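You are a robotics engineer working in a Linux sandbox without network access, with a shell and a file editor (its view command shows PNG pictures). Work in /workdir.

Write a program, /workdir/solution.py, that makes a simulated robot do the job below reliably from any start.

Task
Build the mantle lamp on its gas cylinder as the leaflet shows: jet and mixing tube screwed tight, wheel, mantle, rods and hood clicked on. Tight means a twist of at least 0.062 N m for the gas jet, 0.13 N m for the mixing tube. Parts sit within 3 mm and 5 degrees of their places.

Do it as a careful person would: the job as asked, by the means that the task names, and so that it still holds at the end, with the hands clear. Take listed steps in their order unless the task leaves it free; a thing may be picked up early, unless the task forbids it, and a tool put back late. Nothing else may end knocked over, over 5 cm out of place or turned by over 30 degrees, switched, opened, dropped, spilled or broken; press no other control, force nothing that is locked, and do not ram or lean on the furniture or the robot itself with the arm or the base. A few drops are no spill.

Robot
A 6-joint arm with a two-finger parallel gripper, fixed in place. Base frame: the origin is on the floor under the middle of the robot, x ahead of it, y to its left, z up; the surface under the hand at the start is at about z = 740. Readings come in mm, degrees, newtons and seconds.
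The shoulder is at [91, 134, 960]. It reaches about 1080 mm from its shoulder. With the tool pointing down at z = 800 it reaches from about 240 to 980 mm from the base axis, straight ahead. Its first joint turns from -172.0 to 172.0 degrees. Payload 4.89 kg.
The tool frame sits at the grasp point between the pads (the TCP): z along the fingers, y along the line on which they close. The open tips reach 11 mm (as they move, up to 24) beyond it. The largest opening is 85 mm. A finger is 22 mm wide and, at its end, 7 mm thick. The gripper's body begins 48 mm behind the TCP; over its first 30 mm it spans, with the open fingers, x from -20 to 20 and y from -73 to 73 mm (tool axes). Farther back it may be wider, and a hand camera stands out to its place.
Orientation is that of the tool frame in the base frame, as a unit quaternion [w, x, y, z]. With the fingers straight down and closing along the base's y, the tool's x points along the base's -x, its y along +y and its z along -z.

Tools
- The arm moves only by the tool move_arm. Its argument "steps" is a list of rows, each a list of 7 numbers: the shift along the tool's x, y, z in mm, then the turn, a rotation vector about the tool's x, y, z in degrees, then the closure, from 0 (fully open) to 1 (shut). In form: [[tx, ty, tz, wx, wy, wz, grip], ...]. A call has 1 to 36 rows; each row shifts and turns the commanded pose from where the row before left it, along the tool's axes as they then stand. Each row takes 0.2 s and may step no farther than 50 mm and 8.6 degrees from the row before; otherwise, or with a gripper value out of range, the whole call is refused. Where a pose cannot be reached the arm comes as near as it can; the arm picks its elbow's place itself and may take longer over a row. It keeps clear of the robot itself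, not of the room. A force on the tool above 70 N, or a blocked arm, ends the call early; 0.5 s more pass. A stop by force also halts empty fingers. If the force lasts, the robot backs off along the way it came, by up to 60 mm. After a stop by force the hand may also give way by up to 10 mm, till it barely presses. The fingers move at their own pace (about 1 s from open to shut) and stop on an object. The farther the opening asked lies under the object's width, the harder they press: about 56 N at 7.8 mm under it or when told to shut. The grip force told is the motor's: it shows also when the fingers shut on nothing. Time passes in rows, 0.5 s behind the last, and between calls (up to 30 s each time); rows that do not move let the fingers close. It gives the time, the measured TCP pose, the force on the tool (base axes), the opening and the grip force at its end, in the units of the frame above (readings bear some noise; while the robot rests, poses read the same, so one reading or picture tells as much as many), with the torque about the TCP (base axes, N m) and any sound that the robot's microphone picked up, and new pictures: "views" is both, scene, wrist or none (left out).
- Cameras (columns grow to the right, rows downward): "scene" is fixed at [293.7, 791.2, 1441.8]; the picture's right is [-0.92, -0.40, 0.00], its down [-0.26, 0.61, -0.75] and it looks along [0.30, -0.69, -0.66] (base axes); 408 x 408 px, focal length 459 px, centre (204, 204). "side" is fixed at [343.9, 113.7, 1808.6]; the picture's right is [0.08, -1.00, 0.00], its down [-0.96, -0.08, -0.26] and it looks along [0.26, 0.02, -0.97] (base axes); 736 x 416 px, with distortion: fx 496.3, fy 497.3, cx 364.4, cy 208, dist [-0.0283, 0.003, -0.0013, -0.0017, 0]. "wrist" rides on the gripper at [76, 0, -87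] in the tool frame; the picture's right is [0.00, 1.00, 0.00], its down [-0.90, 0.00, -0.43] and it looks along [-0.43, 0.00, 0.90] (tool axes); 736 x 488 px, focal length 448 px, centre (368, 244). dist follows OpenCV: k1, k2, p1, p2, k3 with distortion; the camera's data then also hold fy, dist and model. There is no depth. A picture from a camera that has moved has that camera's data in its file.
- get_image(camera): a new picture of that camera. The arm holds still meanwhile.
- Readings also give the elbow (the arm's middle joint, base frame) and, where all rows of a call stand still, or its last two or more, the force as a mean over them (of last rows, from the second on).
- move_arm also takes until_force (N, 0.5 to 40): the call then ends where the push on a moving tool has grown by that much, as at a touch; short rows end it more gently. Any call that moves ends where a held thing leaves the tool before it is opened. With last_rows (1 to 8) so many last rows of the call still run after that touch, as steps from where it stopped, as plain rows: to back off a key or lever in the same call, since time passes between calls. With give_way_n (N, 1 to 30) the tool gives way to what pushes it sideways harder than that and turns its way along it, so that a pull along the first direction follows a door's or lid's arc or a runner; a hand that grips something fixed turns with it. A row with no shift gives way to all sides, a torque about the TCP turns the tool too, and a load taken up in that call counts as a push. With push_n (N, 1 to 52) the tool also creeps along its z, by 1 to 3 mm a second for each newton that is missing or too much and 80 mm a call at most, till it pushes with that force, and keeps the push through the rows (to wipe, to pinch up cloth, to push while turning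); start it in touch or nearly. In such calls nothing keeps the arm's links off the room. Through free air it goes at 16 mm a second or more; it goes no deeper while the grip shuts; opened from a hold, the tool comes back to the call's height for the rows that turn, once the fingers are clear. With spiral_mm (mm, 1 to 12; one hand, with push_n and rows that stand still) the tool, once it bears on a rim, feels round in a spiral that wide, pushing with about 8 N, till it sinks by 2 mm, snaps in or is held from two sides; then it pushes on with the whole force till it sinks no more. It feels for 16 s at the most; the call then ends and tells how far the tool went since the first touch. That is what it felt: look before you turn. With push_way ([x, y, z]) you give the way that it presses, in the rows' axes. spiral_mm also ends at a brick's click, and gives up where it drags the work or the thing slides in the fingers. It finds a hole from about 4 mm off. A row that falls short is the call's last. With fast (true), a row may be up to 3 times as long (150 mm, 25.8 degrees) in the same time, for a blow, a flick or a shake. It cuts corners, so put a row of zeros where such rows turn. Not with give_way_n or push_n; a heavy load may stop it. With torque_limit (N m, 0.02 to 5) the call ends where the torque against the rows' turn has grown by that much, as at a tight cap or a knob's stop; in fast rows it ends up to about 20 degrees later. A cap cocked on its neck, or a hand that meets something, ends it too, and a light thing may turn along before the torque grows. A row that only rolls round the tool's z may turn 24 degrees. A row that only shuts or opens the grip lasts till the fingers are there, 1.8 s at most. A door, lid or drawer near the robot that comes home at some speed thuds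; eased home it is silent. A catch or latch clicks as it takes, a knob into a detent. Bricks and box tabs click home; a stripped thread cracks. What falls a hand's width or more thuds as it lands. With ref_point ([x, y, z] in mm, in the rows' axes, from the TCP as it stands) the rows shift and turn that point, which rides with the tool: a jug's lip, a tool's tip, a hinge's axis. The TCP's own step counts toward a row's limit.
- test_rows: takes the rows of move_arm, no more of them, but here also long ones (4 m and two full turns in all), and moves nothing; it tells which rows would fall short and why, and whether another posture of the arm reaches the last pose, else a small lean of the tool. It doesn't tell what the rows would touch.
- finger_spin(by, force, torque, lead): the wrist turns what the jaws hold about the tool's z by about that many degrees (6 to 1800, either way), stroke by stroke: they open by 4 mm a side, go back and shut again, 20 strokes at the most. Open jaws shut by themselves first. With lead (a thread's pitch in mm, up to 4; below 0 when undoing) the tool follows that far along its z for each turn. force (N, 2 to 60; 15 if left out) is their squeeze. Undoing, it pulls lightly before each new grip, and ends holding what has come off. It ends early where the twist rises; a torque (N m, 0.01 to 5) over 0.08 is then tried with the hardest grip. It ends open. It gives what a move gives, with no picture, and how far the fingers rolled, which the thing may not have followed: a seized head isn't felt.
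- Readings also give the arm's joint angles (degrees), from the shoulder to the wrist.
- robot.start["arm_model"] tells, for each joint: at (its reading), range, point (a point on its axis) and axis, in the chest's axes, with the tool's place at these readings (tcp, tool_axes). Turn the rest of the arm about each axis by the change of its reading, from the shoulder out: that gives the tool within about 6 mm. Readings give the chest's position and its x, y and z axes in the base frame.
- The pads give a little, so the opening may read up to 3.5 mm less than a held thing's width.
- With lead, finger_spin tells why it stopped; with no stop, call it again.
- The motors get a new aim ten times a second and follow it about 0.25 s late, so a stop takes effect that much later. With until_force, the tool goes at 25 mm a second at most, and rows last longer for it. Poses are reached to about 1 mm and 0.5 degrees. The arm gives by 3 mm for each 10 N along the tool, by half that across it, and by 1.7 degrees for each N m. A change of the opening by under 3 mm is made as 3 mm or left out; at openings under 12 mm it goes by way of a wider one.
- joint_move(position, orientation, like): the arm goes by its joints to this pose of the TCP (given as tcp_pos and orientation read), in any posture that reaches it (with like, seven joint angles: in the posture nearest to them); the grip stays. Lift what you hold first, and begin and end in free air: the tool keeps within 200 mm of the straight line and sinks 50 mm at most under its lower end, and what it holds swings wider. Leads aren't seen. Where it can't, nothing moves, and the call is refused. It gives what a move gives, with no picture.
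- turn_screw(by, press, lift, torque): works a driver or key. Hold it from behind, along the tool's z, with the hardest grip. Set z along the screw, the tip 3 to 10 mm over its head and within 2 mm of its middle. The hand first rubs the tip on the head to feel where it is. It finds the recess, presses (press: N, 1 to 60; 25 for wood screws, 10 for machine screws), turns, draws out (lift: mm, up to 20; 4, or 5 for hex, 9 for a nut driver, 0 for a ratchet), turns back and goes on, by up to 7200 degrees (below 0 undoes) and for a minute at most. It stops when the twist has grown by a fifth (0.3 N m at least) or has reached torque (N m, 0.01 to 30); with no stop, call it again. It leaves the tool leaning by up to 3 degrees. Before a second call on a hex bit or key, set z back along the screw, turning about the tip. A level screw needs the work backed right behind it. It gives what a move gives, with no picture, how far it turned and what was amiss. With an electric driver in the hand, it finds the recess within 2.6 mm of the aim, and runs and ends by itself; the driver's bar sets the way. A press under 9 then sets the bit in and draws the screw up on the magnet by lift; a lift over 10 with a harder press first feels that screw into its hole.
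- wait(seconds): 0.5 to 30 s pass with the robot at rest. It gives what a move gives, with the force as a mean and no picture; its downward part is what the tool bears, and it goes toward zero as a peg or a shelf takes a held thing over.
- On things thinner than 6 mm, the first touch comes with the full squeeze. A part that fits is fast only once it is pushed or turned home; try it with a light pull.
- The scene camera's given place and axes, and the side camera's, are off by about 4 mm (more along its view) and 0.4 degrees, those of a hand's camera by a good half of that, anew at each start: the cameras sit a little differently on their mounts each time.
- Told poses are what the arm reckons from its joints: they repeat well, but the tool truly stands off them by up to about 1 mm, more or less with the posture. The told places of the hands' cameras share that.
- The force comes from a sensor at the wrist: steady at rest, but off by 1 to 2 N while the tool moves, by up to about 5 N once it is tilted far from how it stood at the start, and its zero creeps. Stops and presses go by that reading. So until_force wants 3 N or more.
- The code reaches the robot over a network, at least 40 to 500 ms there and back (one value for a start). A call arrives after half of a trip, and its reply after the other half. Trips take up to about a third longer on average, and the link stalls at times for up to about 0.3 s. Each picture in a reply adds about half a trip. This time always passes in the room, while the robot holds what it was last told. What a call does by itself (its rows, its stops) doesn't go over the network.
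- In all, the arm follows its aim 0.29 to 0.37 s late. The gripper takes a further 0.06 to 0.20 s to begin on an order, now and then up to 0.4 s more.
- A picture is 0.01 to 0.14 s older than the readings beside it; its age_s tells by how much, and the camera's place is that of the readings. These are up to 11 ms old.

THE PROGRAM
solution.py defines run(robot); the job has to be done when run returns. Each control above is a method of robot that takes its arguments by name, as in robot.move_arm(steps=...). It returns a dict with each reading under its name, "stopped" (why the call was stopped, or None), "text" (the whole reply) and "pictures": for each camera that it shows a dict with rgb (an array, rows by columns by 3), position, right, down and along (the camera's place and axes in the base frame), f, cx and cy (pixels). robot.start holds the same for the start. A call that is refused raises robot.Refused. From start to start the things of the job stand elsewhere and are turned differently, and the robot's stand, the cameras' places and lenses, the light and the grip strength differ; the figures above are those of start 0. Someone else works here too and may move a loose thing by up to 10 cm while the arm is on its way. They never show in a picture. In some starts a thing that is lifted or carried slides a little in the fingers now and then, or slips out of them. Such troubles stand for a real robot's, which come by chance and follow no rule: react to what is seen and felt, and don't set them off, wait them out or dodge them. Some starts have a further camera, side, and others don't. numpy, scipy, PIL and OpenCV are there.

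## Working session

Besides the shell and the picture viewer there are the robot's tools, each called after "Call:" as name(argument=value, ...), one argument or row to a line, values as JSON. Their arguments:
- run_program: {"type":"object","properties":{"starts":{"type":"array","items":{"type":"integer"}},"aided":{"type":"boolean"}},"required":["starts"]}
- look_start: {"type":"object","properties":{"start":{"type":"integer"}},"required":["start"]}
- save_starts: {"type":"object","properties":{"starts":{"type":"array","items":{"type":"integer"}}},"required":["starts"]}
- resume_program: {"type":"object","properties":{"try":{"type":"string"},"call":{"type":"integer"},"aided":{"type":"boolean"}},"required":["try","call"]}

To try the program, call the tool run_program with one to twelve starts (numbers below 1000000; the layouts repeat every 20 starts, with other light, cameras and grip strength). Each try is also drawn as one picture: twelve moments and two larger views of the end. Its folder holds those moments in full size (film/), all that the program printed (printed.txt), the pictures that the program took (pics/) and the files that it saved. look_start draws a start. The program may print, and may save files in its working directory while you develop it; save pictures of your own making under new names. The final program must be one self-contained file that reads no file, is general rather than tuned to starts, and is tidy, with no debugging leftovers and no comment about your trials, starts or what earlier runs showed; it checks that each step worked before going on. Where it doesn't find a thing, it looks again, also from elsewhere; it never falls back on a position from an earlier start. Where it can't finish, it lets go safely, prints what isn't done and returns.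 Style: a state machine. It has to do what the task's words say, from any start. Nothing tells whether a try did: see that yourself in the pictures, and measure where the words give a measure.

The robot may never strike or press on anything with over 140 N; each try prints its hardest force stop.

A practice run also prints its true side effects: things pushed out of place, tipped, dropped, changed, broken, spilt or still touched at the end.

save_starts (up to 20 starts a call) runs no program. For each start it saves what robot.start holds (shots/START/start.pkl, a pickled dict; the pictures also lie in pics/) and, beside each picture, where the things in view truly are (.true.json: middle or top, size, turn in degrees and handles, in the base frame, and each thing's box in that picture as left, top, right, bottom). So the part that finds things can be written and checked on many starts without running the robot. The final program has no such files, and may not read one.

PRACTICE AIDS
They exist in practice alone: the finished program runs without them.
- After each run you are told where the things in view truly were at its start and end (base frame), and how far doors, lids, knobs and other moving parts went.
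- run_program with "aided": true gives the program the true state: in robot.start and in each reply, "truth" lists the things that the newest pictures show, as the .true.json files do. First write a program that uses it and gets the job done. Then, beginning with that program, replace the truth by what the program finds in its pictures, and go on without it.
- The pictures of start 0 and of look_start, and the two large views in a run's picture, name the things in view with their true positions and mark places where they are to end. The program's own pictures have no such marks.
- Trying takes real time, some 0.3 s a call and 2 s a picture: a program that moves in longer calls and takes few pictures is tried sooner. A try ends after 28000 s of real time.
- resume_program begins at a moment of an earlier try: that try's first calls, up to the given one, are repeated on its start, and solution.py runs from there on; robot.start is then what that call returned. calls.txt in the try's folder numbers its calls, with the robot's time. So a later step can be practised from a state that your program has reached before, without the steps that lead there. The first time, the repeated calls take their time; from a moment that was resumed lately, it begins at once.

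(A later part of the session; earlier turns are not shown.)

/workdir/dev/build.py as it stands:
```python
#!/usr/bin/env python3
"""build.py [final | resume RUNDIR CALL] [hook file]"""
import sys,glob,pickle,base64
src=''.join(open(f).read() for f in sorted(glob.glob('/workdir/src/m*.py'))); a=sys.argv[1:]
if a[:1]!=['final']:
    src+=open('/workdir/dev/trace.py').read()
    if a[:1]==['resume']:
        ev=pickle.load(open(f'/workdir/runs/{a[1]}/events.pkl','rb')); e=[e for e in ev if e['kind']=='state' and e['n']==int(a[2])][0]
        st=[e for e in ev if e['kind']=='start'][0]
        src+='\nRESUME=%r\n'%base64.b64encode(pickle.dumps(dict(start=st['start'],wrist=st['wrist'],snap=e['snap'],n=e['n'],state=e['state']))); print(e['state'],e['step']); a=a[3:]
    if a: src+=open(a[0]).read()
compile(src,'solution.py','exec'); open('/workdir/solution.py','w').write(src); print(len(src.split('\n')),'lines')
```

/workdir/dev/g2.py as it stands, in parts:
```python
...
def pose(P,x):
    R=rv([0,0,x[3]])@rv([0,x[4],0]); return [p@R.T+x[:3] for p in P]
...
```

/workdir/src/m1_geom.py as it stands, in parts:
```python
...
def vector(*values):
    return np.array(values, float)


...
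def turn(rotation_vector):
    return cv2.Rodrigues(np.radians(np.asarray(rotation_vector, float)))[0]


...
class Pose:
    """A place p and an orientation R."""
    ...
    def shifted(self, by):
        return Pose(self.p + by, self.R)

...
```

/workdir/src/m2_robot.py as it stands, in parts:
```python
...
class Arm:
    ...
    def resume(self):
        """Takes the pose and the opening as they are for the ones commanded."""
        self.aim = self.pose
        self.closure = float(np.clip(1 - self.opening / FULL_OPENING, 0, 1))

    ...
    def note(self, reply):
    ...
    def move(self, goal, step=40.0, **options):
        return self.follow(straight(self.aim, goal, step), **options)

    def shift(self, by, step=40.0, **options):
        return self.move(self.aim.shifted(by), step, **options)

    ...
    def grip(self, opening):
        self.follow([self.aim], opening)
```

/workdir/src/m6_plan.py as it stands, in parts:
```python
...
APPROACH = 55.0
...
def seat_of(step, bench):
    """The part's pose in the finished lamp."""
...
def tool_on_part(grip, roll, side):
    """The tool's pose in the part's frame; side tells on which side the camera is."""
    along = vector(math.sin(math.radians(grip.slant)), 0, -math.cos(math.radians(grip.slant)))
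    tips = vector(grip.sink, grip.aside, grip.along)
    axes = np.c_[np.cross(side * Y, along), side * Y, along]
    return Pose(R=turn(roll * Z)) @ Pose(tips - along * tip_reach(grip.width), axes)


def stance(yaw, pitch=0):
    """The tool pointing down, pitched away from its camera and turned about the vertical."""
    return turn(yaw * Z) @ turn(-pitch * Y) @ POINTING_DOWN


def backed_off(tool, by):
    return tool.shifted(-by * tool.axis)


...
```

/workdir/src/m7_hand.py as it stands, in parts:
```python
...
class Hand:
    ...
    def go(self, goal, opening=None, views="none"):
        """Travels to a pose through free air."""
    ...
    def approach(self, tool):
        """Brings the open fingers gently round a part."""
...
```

Call:
run_program(
  starts=[0,3,7,14],
  aided=true,
)

```text
start 0: the program ran to its end; ended at 345 s after 151 calls; force stops 0; side effects: none; picture: runs/018_start0/film.png
truly, at the start (base frame, mm): lamp dish middle [654.0, 443.0, 758.0], turned -82.0 degrees; spacer ring middle [559.0, 209.0, 756.0], turned 46.0 degrees; air sleeve middle [620.0, 11.0, 757.0], turned -18.0 degrees; lamp glass middle [712.0, 23.0, 799.0], turned 158.0 degrees; valve wheel middle [539.0, 280.0, 765.0], turned -90.0 degrees; gas jet middle [620.0, 305.0, 756.0], turned 81.0 degrees; mixing tube middle [546.0, 142.0, 763.0], turned -161.0 degrees; lamp mantle middle [504.0, -123.0, 765.0], turned 109.0 degrees; guard rod middle [565.0, 470.0, 799.0], turned -90.0 degrees; guard rod middle [565.0, 430.0, 799.0], turned -90.0 degrees; guard rod middle [565.0, 390.0, 799.0], turned -90.0 degrees; guard rod middle [565.0, 350.0, 799.0], turned -90.0 degrees; lamp hood middle [646.0, -228.0, 767.0], turned 90.0 degrees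; gas cylinder middle [689.0, 170.0, 826.0], turned -90.0 degrees; mantle lamp board middle [635.0, 170.0, 758.0], turned -90.0 degrees
truly, at the end (base frame, mm): lamp dish middle [702.0, 179.0, 880.0], turned 92.0 degrees; spacer ring middle [702.0, 179.0, 885.0], turned -11.0 degrees; air sleeve middle [637.0, 19.0, 757.0], turned -17.0 degrees; lamp glass middle [729.0, 34.0, 799.0], turned 160.0 degrees; valve wheel middle [621.0, 176.0, 861.0], turned -88.0 degrees; gas jet middle [702.0, 179.0, 906.0], turned 124.0 degrees; mixing tube middle [559.0, 148.0, 763.0], turned -167.0 degrees; lamp mantle middle [525.0, -118.0, 765.0], turned 111.0 degrees; guard rod middle [569.0, 477.0, 799.0], turned -88.0 degrees; guard rod middle [570.0, 437.0, 799.0], turned -88.0 degrees; guard rod middle [571.0, 397.0, 799.0], turned -88.0 degrees; guard rod middle [572.0, 357.0, 799.0], turned -88.0 degrees; lamp hood middle [661.0, -226.0, 766.0], turned 75.0 degrees; gas cylinder middle [701.0, 179.0, 826.0], turned -88.0 degrees; mantle lamp board middle [648.0, 179.0, 758.0], turned -88.0 degrees
jet: the fingers met something on their way in
jet: the jet is no longer where it was
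jet: the jet was not found
jet: the jet was not found
jet: the jet was not found
jet: the jet was not found
jet: the jet was not found
Not done: jet, tube, sleeve, mantle, rod 0, rod 1, rod 2, rod 3, glass, hood
t 345.3 calls 151 left 10

start 3: the program ran to its end; ended at 898 s after 409 calls; force stops 0; side effects: none; picture: runs/018_start3/film.png
truly, at the start (base frame, mm): lamp dish middle [705.0, 628.0, 758.0], turned -102.0 degrees; spacer ring middle [595.0, 310.0, 756.0], turned -90.0 degrees; air sleeve middle [545.0, 205.0, 757.0], turned 172.0 degrees; lamp glass middle [762.0, 104.0, 799.0], turned -56.0 degrees; valve wheel middle [589.0, 380.0, 765.0], turned -90.0 degrees; gas jet middle [515.0, 93.0, 756.0], turned 138.0 degrees; mixing tube middle [600.0, 220.0, 773.0], turned -90.0 degrees; lamp mantle middle [898.0, -15.0, 754.0], turned 173.0 degrees; guard rod middle [615.0, 570.0, 799.0], turned -90.0 degrees; guard rod middle [615.0, 530.0, 799.0], turned -90.0 degrees; guard rod middle [615.0, 490.0, 799.0], turned -90.0 degrees; guard rod middle [615.0, 450.0, 799.0], turned -90.0 degrees; lamp hood middle [642.0, -65.0, 771.0], turned 132.0 degrees
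truly, at the end (base frame, mm): lamp dish middle [740.0, 270.0, 880.0], turned -180.0 degrees; spacer ring middle [739.0, 270.0, 885.0], turned -86.0 degrees; air sleeve middle [739.0, 270.0, 910.0], turned 136.0 degrees; lamp glass middle [740.0, 271.0, 925.0], turned -24.0 degrees; valve wheel middle [659.0, 270.0, 861.0], turned -90.0 degrees; gas jet middle [740.0, 270.0, 903.0], turned 77.0 degrees; mixing tube middle [740.0, 270.0, 912.0], turned -67.0 degrees; lamp mantle middle [740.0, 270.0, 948.0], turned 1.0 degrees; guard rod middle [776.0, 235.0, 925.0], turned -135.0 degrees; guard rod middle [705.0, 235.0, 925.0], turned -150.0 degrees; guard rod middle [705.0, 305.0, 925.0], turned -179.0 degrees; guard rod middle [776.0, 306.0, 925.0], turned -150.0 degrees; lamp hood middle [740.0, 270.0, 986.0], turned 165.0 degrees; gas cylinder middle [739.0, 270.0, 826.0], turned -90.0 degrees; mantle lamp board middle [685.0, 270.0, 758.0], turned -90.0 degrees
sleeve: the fingers did not close on the sleeve as they should
t 897.9 calls 409 left 0

start 7: the program ran to its end; ended at 298 s after 140 calls; force stops 4, the hardest at 149 N; side effects: none; picture: runs/018_start7/film.png
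truly, at the start (base frame, mm): lamp dish middle [632.0, 358.0, 758.0], turned 144.0 degrees; spacer ring middle [511.0, 21.0, 756.0], turned 173.0 degrees; air sleeve middle [463.0, -8.0, 757.0], turned 111.0 degrees; lamp glass middle [645.0, -45.0, 799.0], turned -90.0 degrees; valve wheel middle [489.0, 230.0, 765.0], turned -90.0 degrees; gas jet middle [445.0, 31.0, 756.0], turned 112.0 degrees; mixing tube middle [502.0, 165.0, 763.0], turned 88.0 degrees; lamp mantle middle [449.0, -178.0, 765.0], turned 48.0 degrees; guard rod middle [515.0, 420.0, 799.0], turned -90.0 degrees; guard rod middle [515.0, 380.0, 799.0], turned -90.0 degrees; guard rod middle [515.0, 340.0, 799.0], turned -90.0 degrees; guard rod middle [515.0, 300.0, 799.0], turned -90.0 degrees; lamp hood middle [622.0, -239.0, 771.0], turned -104.0 degrees; gas cylinder middle [639.0, 120.0, 826.0], turned -90.0 degrees; mantle lamp board middle [585.0, 120.0, 758.0], turned -90.0 degrees; mantle lamp leaflet middle [929.0, 47.0, 873.0], turned -94.0 degrees
truly, at the end (base frame, mm): lamp dish middle [640.0, 120.0, 880.0], turned 90.0 degrees; spacer ring middle [640.0, 120.0, 885.0], turned 137.0 degrees; air sleeve middle [463.0, -8.0, 757.0], turned 111.0 degrees; lamp glass middle [645.0, -45.0, 799.0], turned -90.0 degrees; valve wheel middle [559.0, 120.0, 861.0], turned -90.0 degrees; gas jet middle [640.0, 277.0, 756.0], turned -7.0 degrees; mixing tube middle [502.0, 165.0, 763.0], turned 89.0 degrees; lamp mantle middle [449.0, -178.0, 765.0], turned 48.0 degrees; guard rod middle [515.0, 420.0, 799.0], turned -90.0 degrees; guard rod middle [515.0, 380.0, 799.0], turned -90.0 degrees; guard rod middle [517.0, 339.0, 799.0], turned -105.0 degrees; guard rod middle [515.0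, 300.0, 799.0], turned -90.0 degrees; lamp hood middle [622.0, -239.0, 771.0], turned -104.0 degrees; gas cylinder middle [639.0, 120.0, 826.0], turned -90.0 degrees; mantle lamp board middle [585.0, 120.0, 758.0], turned -90.0 degrees
jet: the jet does not go on
jet: the arm was stopped on its way
jet: the arm was stopped on its way
jet: the arm was stopped on its way
jet: the arm was stopped on its way
jet: the arm was stopped on its way
jet: the arm was stopped on its way
Not done: jet, tube, sleeve, mantle, rod 0, rod 1, rod 2, rod 3, glass, hood
t 297.4 calls 140 left 10

start 14: the program ran to its end; ended at 809 s after 412 calls; force stops 0; side effects: none; picture: runs/018_start14/film.png
truly, at the start (base frame, mm): lamp dish middle [718.0, 316.0, 758.0], turned -113.0 degrees; spacer ring middle [595.0, 160.0, 756.0], turned -90.0 degrees; air sleeve middle [530.0, -132.0, 757.0], turned 98.0 degrees; lamp glass middle [745.0, -45.0, 799.0], turned -90.0 degrees; valve wheel middle [589.0, 230.0, 765.0], turned -90.0 degrees; gas jet middle [521.0, -185.0, 756.0], turned 136.0 degrees; mixing tube middle [625.0, 106.0, 763.0], turned 139.0 degrees; lamp mantle middle [589.0, -185.0, 764.0], turned -118.0 degrees; guard rod middle [615.0, 420.0, 799.0], turned -90.0 degrees; guard rod middle [615.0, 380.0, 799.0], turned -90.0 degrees; guard rod middle [615.0, 340.0, 799.0], turned -90.0 degrees; guard rod middle [615.0, 300.0, 799.0], turned -90.0 degrees; lamp hood middle [742.0, -206.0, 771.0], turned -128.0 degrees
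truly, at the end (base frame, mm): lamp dish middle [740.0, 120.0, 880.0], turned -180.0 degrees; spacer ring middle [741.0, 120.0, 885.0], turned -97.0 degrees; air sleeve middle [740.0, 120.0, 910.0], turned 128.0 degrees; lamp glass middle [740.0, 120.0, 925.0], turned -74.0 degrees; valve wheel middle [659.0, 120.0, 861.0], turned -90.0 degrees; gas jet middle [740.0, 120.0, 906.0], turned 104.0 degrees; mixing tube middle [740.0, 120.0, 912.0], turned -39.0 degrees; lamp mantle middle [740.0, 120.0, 948.0], turned -165.0 degrees; guard rod middle [776.0, 85.0, 925.0], turned -135.0 degrees; guard rod middle [705.0, 85.0, 925.0], turned -150.0 degrees; guard rod middle [705.0, 156.0, 925.0], turned -179.0 degrees; guard rod middle [776.0, 156.0, 925.0], turned -150.0 degrees; lamp hood middle [740.0, 120.0, 986.0], turned -98.0 degrees; gas cylinder middle [739.0, 120.0, 826.0], turned -90.0 degrees; mantle lamp board middle [685.0, 120.0, 758.0], turned -90.0 degrees
tube: there is no clear way for the arm
t 809.1 calls 412 left 0
```

```bash
cd /workdir/runs && grep -n -A42 "^FIND_PART jet" 018_start0/log.txt | head -56 | cut -c1-230; echo; grep -n -A40 "^SET_ON jet" 018_start7/log.txt | head -48 | cut -c1-260
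```

```text
128:FIND_PART jet (call 89) 
129-  90 t197 move10  p[616.  402.4 887.1] F[0.1 0.2 0.3] w85.1 PIC 
130-    truth [620.0, 305.0, 756.0] tilt 90 yaw 81.0 truth-belief [ 0.9 -0.6 -0.6]
131-  91 t201 move13  p[523.4 301.9 887.6] F[0.2 0.8 0. ] w85.1 PIC 
132-    truth [620.0, 305.0, 756.0] tilt 90 yaw 81.0 truth-belief [ 0.9 -0.6 -0.6]
133-PICK jet (call 91) (90, array([-1. ,  0.1,  0. ]), np.float64(9.7))
134-  92 t207 move19  p[626.4 304.4 831.4] F[-0.1  0.4  0.2] w20.0 PIC 
135-    truth [620.0, 305.0, 756.0] tilt 90 yaw 81.0 truth-belief [ 1.2 -0.3  0. ]
136-  93 t208 move1  p[626.4 304.4 831.5] F[0.  0.3 0.1] w20.0  
137-  94 t208 move1  p[626.3 305.5 830.8] F[0.1 0.4 0. ] w20.0  
138-  95 t209 move1  p[626.7 304.6 830.5] F[-0.2  0.  -0.1] w20.0  
139-  96 t212 move11 {'until_force': 6} p[626.9 304.5 777.2] F[0.5 0.8 0.1] w20.0  
140-  97 t213 move1  p[626.9 304.4 776. ] F[0.  0.4 0.3] w20.0  
141-  98 t214 move1  p[626.9 304.4 775.9] F[-0.2  0.3  0.4] w20.0  
142-  99 t215 move1  p[626.3 305.6 775.9] F[ 0.3  0.4 -0.3] w20.0  
143-  100 t216 move1  p[626.3 305.6 775.8] F[ 0.3  0.5 -0.4] w11.5  
144-  101 t217 move1  p[626.3 305.6 775.9] F[ 0.1  0.4 -0.1] w11.5 PIC 
145-    truth [620.0, 306.0, 756.0] tilt 90 yaw 81.0 truth-belief [ 0.4 -0.6 -0.2]
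146-  102 t219 move4  p[626.1 305.7 817. ] F[-0.4  0.4 -0.5] w11.5  
147-SET_ON jet (call 102) 
148-  103 t225 move27  p[671.2 160.6 925.7] F[ 0.6 -1.1 -2.3] w11.5  
149-  104 t226 move1  p[673.1 161.3 926. ] F[ 0.4 -1.1 -2.9] w11.5  
150-  105 t227 move1  p[671.9 160.9 926.8] F[ 0.9 -1.1 -3. ] w11.5  
151-  106 t228 move1  p[672.8 162.2 926.7] F[ 0.6 -0.9 -3.2] w11.5  
152-  107 t229 move1  p[672.7 162.2 926.7] F[ 0.7 -0.7 -3.2] w11.5 PIC 
153-    truth [690.0, 171.0, 920.0] tilt 0 yaw 119.0 truth-belief [ 0.2 -1.   0.1]
154-  108 t231 move11 {'until_force': 4} p[672.1 161.5 916.8] F[ 0.8 -1.3 -3.1] w11.5  STOP stopped in row 8: the force on the tool changed by as much as was asked; the commanded pose now lies on the row's line, as far along as th
155-  109 t234 move3 {'push_n': 8, 'spiral_mm': 4} p[682.3 168.6 912.9] F[7.6 7.1 0.3] w11.5   the tool went since the first touch: [10.6, 8.1, 0.1] the forearm leant on something, up to 66 N hardest press of base, trunk or arm so
156-  110 t235 move1  p[682.4 168.6 912.9] F[7.  8.5 1.7] w11.5   the forearm leant on something, up to 57 N hardest press of base, trunk or arm so far: 62 N
157-  111 t237 move1  p[683.1 169.5 912. ] F[ 0.6 -1.2 -2.7] w20.0   the forearm leant on something, up to 70 N hardest press of base, trunk or arm so far: 68 N
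158-  112 t239 move5  p[634.1 140.8 908.9] F[ 1.3 -0.7 -2.8] w20.0   the forearm leant on something, up to 20 N hardest press of base, trunk or arm so far: 68 N
159-TIGHTEN jet (call 112) 
160-  113 t244 move22  p[689.  171.1 984.8] F[-0.3  0.5 -0.4] w22.9   hardest press of base, trunk or arm so far: 68 N
161-  114 t245 move1  p[689. 171. 985.] F[-0.2  0.3 -0.3] w22.9   hardest press of base, trunk or arm so far: 68 N
162-  115 t246 move1  p[689.9 171.7 984.7] F[-0.5  0.3 -0.2] w22.9   hardest press of base, trunk or arm so far: 68 N
163-  116 t246 move1  p[688.9 170.9 984.9] F[0.  0.3 0.1] w22.9   hardest press of base, trunk or arm so far: 68 N
164-  117 t250 move12 {'until_force': 6} p[688.9 171.8 937.8] F[0.  2.7 0.2] w23.3  STOP stopped in row 12: the force on the tool changed by as much as was asked; the commanded pose now lies on the row's line, as far along as the 
165-  118 t251 move2  p[689.3 170.1 984.7] F[ 0.4  0.4 -0.6] w22.9   hardest press of base, trunk or arm so far: 68 N
166-TROUBLE the fingers met something on their way in
167-RECOVER jet (call 118) 
168:FIND_PART jet (call 118) 
169-  119 t252 move4  p[ 696.3  255.9 1010.9] F[ 0.2 -0.2 -0.3] w85.1 PIC  hardest press of base, trunk or arm so far: 68 N
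170-    truth [702.0, 179.0, 906.0] tilt 0 yaw 124.0 truth-belief [12.6  7.8  0.1]
171-  120 t254 move6  p[ 695.7   85.2 1011.1] F[-0.4  1.3 -0.6] w85.1 PIC  hardest press of base, trunk or arm so far: 68 N
172-    truth [702.0, 179.0, 906.0] tilt 0 yaw 124.0 truth-belief [12.6  7.8  0.1]
173-TROUBLE the jet is no longer where it was
174-RECOVER jet (call 120) 
175:FIND_PART jet (call 120) 
176-SURVEY jet (call 120) 
177-  121 t257 move8  p[ 562.9 -147.4 1046.9] F[-0.4  0.8 -0.3] w85.1 PIC  hardest press of base, trunk or arm so far: 68 N
178-  122 t259 move8  p[ 563.5  132.6 1047.9] F[-0.4  0.4 -0.2] w85.1 PIC  hardest press of base, trunk or arm so far: 68 N
179-  123 t261 move8  p[ 564.   411.3 1048.7] F[-0.1  0.7  0.1] w85.1 PIC  hardest press of base, trunk or arm so far: 68 N
180-  124 t263 move5  p[ 711.7  410.6 1052.2] F[-0.2  0.5 -0.2] w85.1 PIC  hardest press of base, trunk or arm so far: 68 N
181-  125 t266 move9  p[ 782.7  131.4 1047.2] F[-0.4  0.8  0. ] w85.1 PIC  hardest press of base, trunk or arm so far: 68 N
182-  126 t268 move8  p[ 783.2 -148.1 1049.5] F[-0.8  1.1  0.3] w85.1 PIC  hardest press of base, trunk or arm so far: 68 N
183-TROUBLE the jet was not found

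171:SET_ON jet (call 120) 
172-  121 t259 move23  p[620.8 126.  928.2] F[-1.  -0.3  6.7] w11.6  
173-  122 t260 move1  p[621.5 124.9 927.2] F[-0.8  0.1  6.8] w11.6  
174-  123 t261 move1  p[620.9 126.  928.2] F[-0.6  0.3  6.5] w11.6  
175-  124 t263 move1  p[621.  125.9 928. ] F[-0.2  0.   6.4] w11.6  
176-  125 t264 move1  p[620.9 125.9 928.1] F[-0.7  0.1  5.8] w11.6 PIC 
177-    truth [640.0, 121.0, 920.0] tilt 0 yaw 75.0 truth-belief [-0.   0.1 -0.2]
178-  126 t267 move11 {'until_force': 4} p[618.1 125.8 933.5] F[-0.7  0.6  6.3] w11.6  STOP stopped in row 8: the arm was blocked (forearm on something outside); the commanded pose is now the measured one the forearm leant on something, up to 77 N hardest pres
179-  127 t270 move3 {'push_n': 8, 'spiral_mm': 4} p[614.9 125.6 934.9] F[-0.6  0.1  6.2] w11.6  STOP stopped in row 3: the arm was blocked (forearm on something outside); the commanded pose is now the measured one the forearm leant on something, up to 74 N ha
180-TROUBLE the jet does not go on
181-RECOVER jet (call 127) 
182-  128 t271 move1  p[614.7 125.2 975. ] F[-0.2  0.4  6.5] w11.6   hardest press of base, trunk or arm so far: 75 N stops so far: 2
183-  129 t275 move15  p[604.8 295.9 924.3] F[-0.4  0.2  6.6] w11.6  STOP stopped in row 12: the arm was blocked (forearm on something outside); the commanded pose is now the measured one the forearm leant on something, up to 112 N hardest press of base, trunk
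184-TROUBLE the arm was stopped on its way
185-RECOVER jet (call 129) 
186-  130 t276 move1  p[604.7 296.3 964. ] F[-0.7  0.1  6.4] w11.6   the forearm leant on something, up to 13 N hardest press of base, trunk or arm so far: 75 N stops so far: 3
187-  131 t278 move11  p[603.9 314.9 931.3] F[0.2 1.1 9.7] w11.6  STOP stopped in row 8: the force on the tool passed its limit at 149 N (the readings are from after the stop); the commanded pose is now the measured one hardest press of base, trunk or arm so f
188-TROUBLE the arm was stopped on its way
189-RECOVER jet (call 131) 
190-  132 t279 move1  p[602.6 314.3 970.5] F[-0.8  0.6  5.8] w11.6   hardest press of base, trunk or arm so far: 75 N stops so far: 4, the hardest at 149 N
191-  133 t282 move10  p[605.4 314.7 933.2] F[-2.3 -2.2 11.5] w11.6  STOP stopped in row 7: the force on the tool passed its limit at 124 N (the readings are from after the stop); the commanded pose is now the measured one hardest press of base, trunk or arm s
192-TROUBLE the arm was stopped on its way
193-RECOVER jet (call 133) 
194-  134 t283 move1  p[605.4 316.4 970.2] F[-0.7  0.5  5.6] w11.6   hardest press of base, trunk or arm so far: 75 N stops so far: 5, the hardest at 149 N
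195-  135 t285 move10  p[603.  314.1 918.8] F[-3.8  0.7  5.6] w11.6  STOP stopped in row 8: the force on the tool passed its limit at 143 N (the readings are from after the stop); the commanded pose is now the measured one hardest press of base, trunk or arm s
196-TROUBLE the arm was stopped on its way
197-RECOVER jet (call 135) 
198-  136 t286 move1  p[605.  313.2 961.6] F[-1.   0.3  6.2] w11.6   hardest press of base, trunk or arm so far: 75 N stops so far: 6, the hardest at 149 N
199-  137 t288 move8  p[604.2 314.1 914.1] F[-0.7  0.4  5.2] w11.6  STOP stopped in row 6: the force on the tool passed its limit at 138 N (the readings are from after the stop); the commanded pose is now the measured one hardest press of base, trunk or arm so
200-TROUBLE the arm was stopped on its way
201-RECOVER jet (call 137) 
202-  138 t289 move1  p[604.7 312.4 955.8] F[-0.2  0.7  5.7] w11.6   hardest press of base, trunk or arm so far: 75 N stops so far: 7, the hardest at 149 N
203-  139 t292 move8  p[606.  314.9 887.9] F[-0.3  1.   5.6] w11.6  STOP stopped in row 7: the arm was blocked (forearm on something outside); the commanded pose is now the measured one the forearm leant on something, up to 87 N hardest press of base, trunk or
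204-TROUBLE the arm was stopped on its way
205-GIVE_UP jet (call 139) 
206-LEAVE jet (call 139) 
207-  140 t297 move20  p[ 419.9  120.3 1101.8] F[0.  0.1 0.3] w85.3   heard: thud hardest press of base, trunk or arm so far: 75 N stops so far: 8, the hardest at 149 N
```

View /workdir/runs/018_start7/film.png

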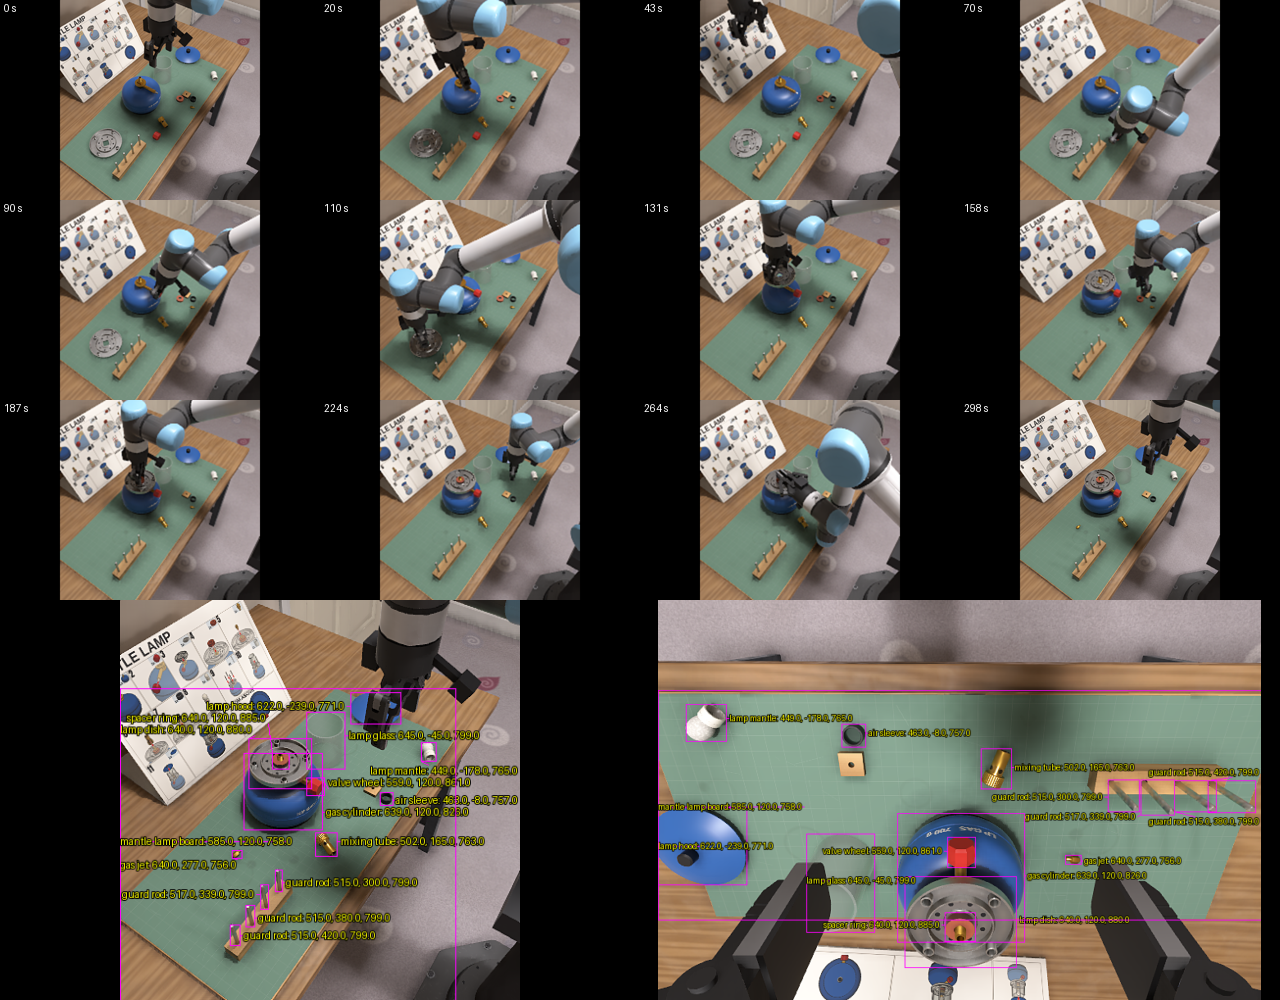

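```bash
cd /workdir/runs && grep -A36 "^SET_ON jet" 018_start14/log.txt | cut -c1-420 | grep -v "move1  p"; grep -B3 -A3 "TROUBLE" 018_start14/log.txt | cut -c1-200; grep -B6 "TROUBLE" 018_start3/log.txt | cut -c1-200;  grep -h "fing.0" 018_start3/log.txt | cut -c1-420; for s in 3 14; do grep -E "check|snap" 018_start$s/log.txt | cut -c1-100 | sed 's/move1//' | tr '\n' '|'; echo; done
```

```text
SET_ON jet (call 132) 
  133 t252 move21  p[719.2 115.4 926.6] F[ 0.1 -2.3  0.3] w11.5  
    truth [740.0, 120.0, 919.0] tilt 0 yaw 105.0 truth-belief [-0.1  0.6 -0.2]
  136 t257 move11 {'until_force': 4} p[721.1 114.3 913.1] F[-0.1 -2.4  0.8] w11.5  STOP stopped in row 9: the force on the tool changed by as much as was asked; the commanded pose now lies on the row's line, as far along as the tool got
  139 t260 move5  p[667.4 100.  913.6] F[ 0.8 -1.8 -0.1] w19.9  
TIGHTEN jet (call 139) 
  140 t265 move17  p[739.3 120.1 984.1] F[-0.6  0.2  0.1] w22.9  
  143 t269 move11 {'until_force': 6} p[740.2 119.5 929.4] F[0.  0.1 0.7] w22.9  
  144 t282 fing0 {'by': 1440, 'force': 15, 'torque': 0.11, 'lead': 1.0} p[740.1 119.5 929.4] F[0.  0.3 0.5] w16.8  STOP the twist at the wrist rose to the torque asked for fingers rolled: 14.0 strokes: 2
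  147 t285 move5  p[740.  119.5 984.9] F[ 0.  -0.1 -0.2] w22.1  
CHECK jet (call 147) 
  148 t287 move4  p[738.7 190.7 975.9] F[-0.2 -0.4  0.5] w85.3 PIC 
    truth [740.0, 120.0, 906.0] tilt 0 yaw 104.0 truth-belief [-0.1  0.5  3.6]
  149 t289 move5  p[738.7  48.3 975.8] F[-0.5  0.1  0.6] w85.3 PIC 
    truth [740.0, 120.0, 906.0] tilt 0 yaw 104.0 truth-belief [-0.1  0.5  3.6]
    check (0.53, array([-0.1,  0.1,  0.7]), 1.4)
FIND_PART tube (call 149) 
  150 t290 move5  p[628.6  17.8 873.9] F[0.2 0.2 0.4] w85.3 PIC 
    truth [625.0, 106.0, 763.0] tilt 98 yaw 139.0 truth-belief [-0.3 -0.1  1.4]
  151 t294 move13  p[537.1 103.4 874.5] F[ 0.  -0.1  0. ] w85.3 PIC 
    truth [625.0, 106.0, 763.0] tilt 98 yaw 139.0 truth-belief [-0.3 -0.1  1.4]
PICK tube (call 151) (53, array([-0.7,  0. , -0.7]), np.float64(2.8))
  152 t299 move18  p[567.2 108.7 816.3] F[-0.1 -0.8  1.2] w33.6 PIC 
    truth [625.0, 106.0, 763.0] tilt 98 yaw 139.0 truth-belief [-0.  -0.1  1.4]
  156 t305 move12 {'until_force': 6} p[606.2 107.6 777.9] F[-0.2 -0.4  1. ] w33.6  
    truth [625.0, 107.0, 763.0] tilt 97 yaw 131.0 truth-belief [-0.2  0.8  1. ]
  162 t312 move4  p[606.6 107.4 818.3] F[-0.3 -0.8 -0.2] w18.1  
SET_ON tube (call 162) 
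TROUBLE there is no clear way for the arm
RECOVER tube (call 162) 
  163 t314 move1  p[606.8 107.2 858. ] F[-0.3 -0.8  0.2] w17.6  
  164 t317 move12  p[546.8 189.9 790.5] F[-0.1 -0.7  0.5] w17.6  
  168 t488 move1  p[545.7 204.5 777.6] F[-0.2  0.1  0.5] w38.1  
  169 t489 move1  p[544.4 205.2 777.6] F[ 0.1 -0.1  0.6] w38.1  
  170 t490 move1  p[544.4 205.2 777.6] F[0.1 0.  0.5] w0.0  
  171 t491 move1  p[544.4 206.3 776.5] F[0.5 0.  0.3] w0.0  
  172 t493 move1  p[544.4 206.3 776.6] F[0.4 0.  0.4] w38.1  
  173 t494 move5  p[544.  206.1 831.7] F[ 0.2  0.5 -0.1] w38.1  
TROUBLE the fingers did not close on the sleeve as they should
  34 t85 move3 {'push_n': 8, 'spiral_mm': 4} p[654.8 270.4 873.2] F[ 1.  -0.4 -0.3] w28.5  STOP stop|    check (0.85, array([ 0.5, -0. , -0.7]), 0.5)|    check (0.72, array([ 0.8,  0.2, -0.5]), 0.9)|    check (0.91, array([-0.5,  0.3, -0.4]), 1.3)|    check (0.75, array([-0.2, -0.1, -0.3]), 2.3)|    check (0.73, array([ 0.1, -0.2, -1.4]), 0.2)|    check (0.67, array([-0.8, -0.2,  0.7]), 0.6)|  238 t607   p[723.2 265.5 940. ] F[ 1.9  2.5 18.6] w24.3   heard: snap|    check (0.84, array([0.4, 0.2, 0.2]), 1.4)|  266 t651   p[776.3 305.8 967.7] F[-2.3 -1.7 14.1] w6.9   heard: snap|    check (0.9, array([-1.1, -1.1, -0.5]), 0.3)|  293 t711   p[704.1 302.9 966.2] F[ 3.2  5.7 13.5] w6.9   heard: snap|    check (0.83, array([ 0.9, -0.2, -0.6]), 1.1)|  319 t754   p[704.7 234.4 967.2] F[-2.2  0.4 15.6] w6.9   heard: snap|    check (0.8, array([ 0.2,  0.7, -0.6]), 0.0)|  347 t799   p[775.6 234.8 966.1] F[-4.4  0.  14. ] w6.9   heard: snap|    check (0.84, array([-1. ,  0.3, -0.6]), 0.3)|    check (0.57, array([ 0.7,  0.3, -0.3]), 0.5)|  403 t887   p[ 739.3  269.8 1014.4] F[ 0.8  0.3 22.4] w19.5   heard: snap|    check (0.83, array([ 0.8,  0.3, -0.1]), 0.6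)|
  33 t79   p[656.2 119.7 874.5] F[-16.4  -0.6   4.2] w28.3   heard: snap|    check (0.97, array([ 0.4, -0. , -0.3]), 0.4)|    check (0.77, array([ 0.6,  0.2, -0.3]), 0.5)|    check (0.91, array([ 0.4,  0.2, -0.3]), 0.5)|    check (0.53, array([-0.1,  0.1,  0.7]), 1.4)|    check (0.75, array([ 0.1, -0. , -1.8]), 0.1)|    check (0.86, array([-0. ,  0.1,  0.4]), 0.4)|  246 t547   p[724.5 119.5 939.8] F[ 2.8 -0.4 15.9] w24.4   heard: snap|    check (0.83, array([0.5, 0. , 0.1]), 1.2)|  270 t586   p[776.6 155.4 966.1] F[-3.  -0.3 10.6] w6.7   heard: snap|    check (0.88, array([-1. , -0.6, -0.8]), 0.3)|  296 t628   p[704.6 155.5 966.4] F[-0.9 -1.2 14.1] w6.7   heard: snap|    check (0.84, array([ 0.7, -0.6, -0.5]), 0.3)|  322 t670   p[704.3  84.  966.2] F[-1.5  3.9 15.5] w6.7   heard: snap|    check (0.87, array([ 0.6,  1.2, -0.4]), 0.8)|  350 t713   p[776.1  84.1 965.4] F[-2.8  1.9 14.2] w6.7   heard: snap|    check (0.89, array([-0.6,  0.6, -0.6]), 0.3)|    check (0.74, array([ 0.1, -0.3, -0.5]), 0.3)|  406 t799   p[ 739.6  119.5 1013.8] F[ 0.4  2.3 31.5] w19.5   heard: snap|    check (0.96, array([ 0.9,  0.2, -0.7]), 0.6)|
```

```bash
cd /workdir && cat > dev/h1.py <<'EOF'
def HOOK(job):
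    a=job.arm
    for R,p in ((stance(0),vector(626,305,900)),(stance(0,50),vector(700,150,1000))):
        job.hand.go(Pose(p,R),85)
        for d in (Y,X):
            out=[]
            for k in [1]*10+[-1]*12+[1,1,-1,-1,3,-3,6,-6,20,-20,0]:
                a.shift(0.25*k*d); out.append(f'{(a.aim.p-p)@d:.2f}>{(a.pose.p-p)@d:.1f}')
            print(' '.join(out))
EOF
dev/build.py dev/h1.py
```

```text
1619 lines
```

Call:
run_program(
  starts=[0],
  aided=true,
)

```text
start 0: the program ran to its end; ended at 124 s after 134 calls; force stops 0; side effects: none; picture: runs/019_start0/film.png
truly, at the start (base frame, mm): lamp dish middle [654.0, 443.0, 758.0], turned -82.0 degrees; spacer ring middle [559.0, 209.0, 756.0], turned 46.0 degrees; air sleeve middle [620.0, 11.0, 757.0], turned -18.0 degrees; lamp glass middle [712.0, 23.0, 799.0], turned 158.0 degrees; valve wheel middle [539.0, 280.0, 765.0], turned -90.0 degrees; gas jet middle [620.0, 305.0, 756.0], turned 81.0 degrees; mixing tube middle [546.0, 142.0, 763.0], turned -161.0 degrees; lamp mantle middle [504.0, -123.0, 765.0], turned 109.0 degrees; guard rod middle [565.0, 470.0, 799.0], turned -90.0 degrees; guard rod middle [565.0, 430.0, 799.0], turned -90.0 degrees; guard rod middle [565.0, 390.0, 799.0], turned -90.0 degrees; guard rod middle [565.0, 350.0, 799.0], turned -90.0 degrees; lamp hood middle [646.0, -228.0, 767.0], turned 90.0 degrees; gas cylinder middle [689.0, 170.0, 826.0], turned -90.0 degrees; mantle lamp board middle [635.0, 170.0, 758.0], turned -90.0 degrees
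truly, at the end (base frame, mm): lamp dish middle [654.0, 443.0, 758.0], turned -82.0 degrees; spacer ring middle [559.0, 209.0, 756.0], turned 46.0 degrees; air sleeve middle [620.0, 11.0, 757.0], turned -18.0 degrees; lamp glass middle [712.0, 23.0, 799.0], turned 158.0 degrees; valve wheel middle [539.0, 280.0, 765.0], turned -90.0 degrees; gas jet middle [620.0, 305.0, 756.0], turned 81.0 degrees; mixing tube middle [546.0, 142.0, 763.0], turned -161.0 degrees; lamp mantle middle [504.0, -123.0, 765.0], turned 109.0 degrees; guard rod middle [565.0, 470.0, 799.0], turned -90.0 degrees; guard rod middle [565.0, 430.0, 799.0], turned -90.0 degrees; guard rod middle [565.0, 390.0, 799.0], turned -90.0 degrees; guard rod middle [565.0, 350.0, 799.0], turned -90.0 degrees; lamp hood middle [646.0, -228.0, 767.0], turned 90.0 degrees; gas cylinder middle [689.0, 170.0, 826.0], turned -90.0 degrees; mantle lamp board middle [635.0, 170.0, 758.0], turned -90.0 degrees; mantle lamp leaflet middle [987.0, 57.0, 873.0], turned -88.0 degrees
0.25>-0.4 0.50>-0.4 0.75>0.3 1.00>0.3 1.25>0.3 1.50>0.3 1.75>0.3 2.00>0.3 2.25>1.5 2.50>1.4 2.25>1.4 2.00>1.4 1.75>1.4 1.50>0.4 1.25>0.4 1.00>0.4 0.75>0.4 0.50>0.4 0.25>0.0 0.00>0.1 -0.25>0.1 -0.50>0.1 -0.25>0.1 0.00>0.1 -0.25>0.1 -0.50>0.1 0.25>0.1 -0.50>0.1 1.00>0.6 -0.50>-0.1 4.50>4.1 -0.50>-0.6 -0.50>-0.5
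0.25>-0.4 0.50>-0.4 0.75>1.2 1.00>1.0 1.25>1.0 1.50>1.0 1.75>1.0 2.00>1.0 2.25>1.8 2.50>1.8 2.25>1.8 2.00>1.8 1.75>1.8 1.50>0.9 1.25>0.9 1.00>0.9 0.75>0.9 0.50>0.9 0.25>0.3 0.00>0.2 -0.25>0.3 -0.50>0.3 -0.25>0.3 0.00>0.3 -0.25>0.2 -0.50>0.3 0.25>0.3 -0.50>0.3 1.00>0.8 -0.50>-0.3 4.50>3.9 -0.50>-0.7 -0.50>-1.0
0.25>-1.0 0.50>0.3 0.75>0.2 1.00>0.2 1.25>0.2 1.50>0.2 1.75>0.2 2.00>1.4 2.25>1.3 2.50>1.3 2.25>1.3 2.00>1.3 1.75>1.3 1.50>0.3 1.25>0.3 1.00>0.4 0.75>0.3 0.50>0.3 0.25>0.3 0.00>-0.4 -0.25>-0.4 -0.50>-0.4 -0.25>-0.3 0.00>-0.4 -0.25>-0.4 -0.50>-0.3 0.25>-0.4 -0.50>-0.4 1.00>0.5 -0.50>-0.9 4.50>3.6 -0.50>-0.5 -0.50>-0.4
0.25>0.5 0.50>1.7 0.75>1.6 1.00>1.6 1.25>1.6 1.50>2.7 1.75>2.6 2.00>2.6 2.25>2.6 2.50>4.0 2.25>3.9 2.00>2.6 1.75>2.6 1.50>2.6 1.25>2.6 1.00>1.8 0.75>1.8 0.50>1.8 0.25>1.8 0.00>0.7 -0.25>0.7 -0.50>0.4 -0.25>0.4 0.00>0.4 -0.25>0.4 -0.50>0.4 0.25>0.4 -0.50>0.4 1.00>2.0 -0.50>0.5 4.50>5.0 -0.50>0.3 -0.50>0.4
t 124.2 calls 134 left 13
```

```bash
cd /workdir && grep -h "fing0" runs/018_start*/log.txt | cut -c1-300; grep -A14 "^SET_ON jet" runs/018_start14/log.txt | cut -c1-130; cat > dev/h1.py <<'EOF'
def tr(job,name):
    t=[t for t in job.arm.robot.get_image(camera='wrist')['truth'] if t['name']==name]; return t and (t[0]['centre'],t[0]['yaw'],t[0]['tilt'])
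def HOOK(job):
    a,hand,bench,step=job.arm,job.hand,job.bench,job.step
    seat=seat_of(step,bench); tool=seat.shifted(3*Z)@tool_on_part(step.turning,0,1)
    hand.go(backed_off(tool,APPROACH),22); hand.approach(tool); print('seat',seat.p,a.pose.p,a.moment.round(3).tolist(),tr(job,'gas jet'))
    for i in range(4):
        a.note(a.robot.finger_spin(by=120,force=15,torque=0.11,lead=1)); a.resume()
        print(a.reply['stopped'],a.reply['text'].split('\n')[-3:],a.pose.p,a.opening,tr(job,'gas jet'))
    a.grip(0); print(a.opening,a.force,a.moment.round(3).tolist())
    for i in range(8):
        a.move(a.aim@Pose(R=turn(5*Z))); print(a.opening,a.force,a.moment.round(3).tolist(),tr(job,'gas jet'))
EOF
dev/build.py resume 018_start14 139 dev/h1.py
```

```text
  144 t282 fing0 {'by': 1440, 'force': 15, 'torque': 0.11, 'lead': 1.0} p[740.1 119.5 929.4] F[0.  0.3 0.5] w16.8  STOP the twist at the wrist rose to the torque asked for fingers rolled: 14.0 strokes: 2
  195 t438 fing0 {'by': 1440, 'force': 15, 'torque': 0.22, 'lead': 1.0} p[740.2 119.3 920.6] F[-0.3  0.6  0.1] w38.4   fingers rolled: 1050.0 strokes: 7
  196 t460 fing0 {'by': 1440, 'force': 15, 'torque': 0.22, 'lead': 1.0} p[740.4 119.3 921.1] F[0.1 0.1 0.2] w38.4  STOP the twist at the wrist rose to the torque asked for fingers rolled: 18.0 strokes: 2
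  117 t299 fing0 {'by': 1440, 'force': 15, 'torque': 0.11, 'lead': 1.0} p[739.9 270.  926.9] F[-0.3  0.2  0.6] w16.8   fingers rolled: 1040.0 strokes: 7
  118 t321 fing0 {'by': 1440, 'force': 15, 'torque': 0.11, 'lead': 1.0} p[739.7 270.  927. ] F[0.1 0.1 0.3] w15.9  STOP the twist at the wrist rose to the torque asked for fingers rolled: 8.0 strokes: 2
  153 t439 fing0 {'by': 1440, 'force': 15, 'torque': 0.22, 'lead': 1.0} p[739.7 270.  920.8] F[0.1 0.1 0.7] w38.4   fingers rolled: 1040.0 strokes: 7
  154 t463 fing0 {'by': 1440, 'force': 15, 'torque': 0.22, 'lead': 1.0} p[740.1 270.6 921. ] F[-0.3  0.7  0.6] w38.4  STOP the twist at the wrist rose to the torque asked for fingers rolled: 28.0 strokes: 2
SET_ON jet (call 132) 
  133 t252 move21  p[719.2 115.4 926.6] F[ 0.1 -2.3  0.3] w11.5  
  134 t253 move1  p[720.6 114.3 926.6] F[ 0.2 -2.3  0.2] w11.5  
  135 t254 move1  p[720.6 114.2 926.6] F[ 0.4 -2.5  0.1] w11.5 PIC 
    truth [740.0, 120.0, 919.0] tilt 0 yaw 105.0 truth-belief [-0.1  0.6 -0.2]
  136 t257 move11 {'until_force': 4} p[721.1 114.3 913.1] F[-0.1 -2.4  0.8] w11.5  STOP stopped in row 9: the force on the tool ch
  137 t258 move1  p[721.1 114.3 913.1] F[-0.1 -1.9  0.6] w11.5  
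  138 t259 move1  p[720.3 114.9 913.2] F[ 0.1 -2.5  0.3] w19.9  
  139 t260 move5  p[667.4 100.  913.6] F[ 0.8 -1.8 -0.1] w19.9  
TIGHTEN jet (call 139) 
  140 t265 move17  p[739.3 120.1 984.1] F[-0.6  0.2  0.1] w22.9  
  141 t266 move1  p[740.2 119.5 984. ] F[-0.7  0.2  0.1] w22.9  
  142 t266 move1  p[740.1 119.5 984. ] F[-0.8  0.2  0.2] w22.9  
  143 t269 move11 {'until_force': 6} p[740.2 119.5 929.4] F[0.  0.1 0.7] w22.9  
  144 t282 fing0 {'by': 1440, 'force': 15, 'torque': 0.11, 'lead': 1.0} p[740.1 119.5 929.4] F[0.  0.3 0.5] w16.8  STOP the twist 
TIGHTEN jet
1624 lines
```

Call:
resume_program(
  try="018_start14",
  call=139,
  aided=true,
)

```text
start 14: the program ran to its end; ended at 270 s after 6 calls; force stops 0; side effects: none; picture: runs/020_start14/film.png
truly, at the start (base frame, mm): lamp dish middle [718.0, 316.0, 758.0], turned -113.0 degrees; spacer ring middle [595.0, 160.0, 756.0], turned -90.0 degrees; air sleeve middle [530.0, -132.0, 757.0], turned 98.0 degrees; lamp glass middle [745.0, -45.0, 799.0], turned -90.0 degrees; valve wheel middle [589.0, 230.0, 765.0], turned -90.0 degrees; gas jet middle [521.0, -185.0, 756.0], turned 136.0 degrees; mixing tube middle [625.0, 106.0, 763.0], turned 139.0 degrees; lamp mantle middle [589.0, -185.0, 764.0], turned -118.0 degrees; guard rod middle [615.0, 420.0, 799.0], turned -90.0 degrees; guard rod middle [615.0, 380.0, 799.0], turned -90.0 degrees; guard rod middle [615.0, 340.0, 799.0], turned -90.0 degrees; guard rod middle [615.0, 300.0, 799.0], turned -90.0 degrees; lamp hood middle [742.0, -206.0, 771.0], turned -128.0 degrees
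truly, at the end (base frame, mm): lamp dish middle [740.0, 120.0, 880.0], turned -180.0 degrees; spacer ring middle [741.0, 120.0, 885.0], turned -97.0 degrees; air sleeve middle [530.0, -132.0, 757.0], turned 98.0 degrees; lamp glass middle [745.0, -45.0, 799.0], turned -90.0 degrees; valve wheel middle [659.0, 120.0, 861.0], turned -90.0 degrees; gas jet middle [740.0, 120.0, 906.0], turned 105.0 degrees; mixing tube middle [625.0, 106.0, 763.0], turned 139.0 degrees; lamp mantle middle [589.0, -185.0, 764.0], turned -118.0 degrees; guard rod middle [615.0, 420.0, 799.0], turned -90.0 degrees; guard rod middle [615.0, 380.0, 799.0], turned -90.0 degrees; guard rod middle [615.0, 340.0, 799.0], turned -90.0 degrees; guard rod middle [615.0, 300.0, 799.0], turned -90.0 degrees; lamp hood middle [742.0, -206.0, 771.0], turned -128.0 degrees; gas cylinder middle [739.0, 120.0, 826.0], turned -90.0 degrees; mantle lamp board middle [685.0, 120.0, 758.0], turned -90.0 degrees; mantle lamp leaflet middle [1020.0, -7.0, 873.0], turned -84.0 degrees
 File "solution.py", line 1617, in HOOK
    hand.go(backed_off(tool,APPROACH),22); hand.approach(tool); print('seat',seat.p,a.pose.p,a.moment.round(3).tolist(),tr(job,'gas jet'))
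                                                                                                                        ~~^^^^^^^^^^^^^^^
  File "solution.py", line 1613, in tr
    t=[t for t in job.arm.robot.get_image(camera='wrist')['truth'] if t['name']==name]; return t and (t[0]['centre'],t[0]['yaw'],t[0]['tilt'])
                  ~~~~~~~~~~~~~~~~~~~~~~~^^^^^^^^^^^^^^^^
  File "solution.py", line 1558, in call
    log(f"  {s.n} t{r['time']:.0f} {name[:4]}{len(k.get('steps',()))} {o or ''} p{np.array(r['tcp_pos'])} F{np.array(r['wrist_force'])} w{r['gripper_width']}",'PIC' if r.get('pictures') else '',('STOP '+r['stopped'][:150]) if r['stopped'] else '',*extra)
                    ~^^^^^^^^
KeyError: 'time'

t 270.2 calls 145 left 10
```

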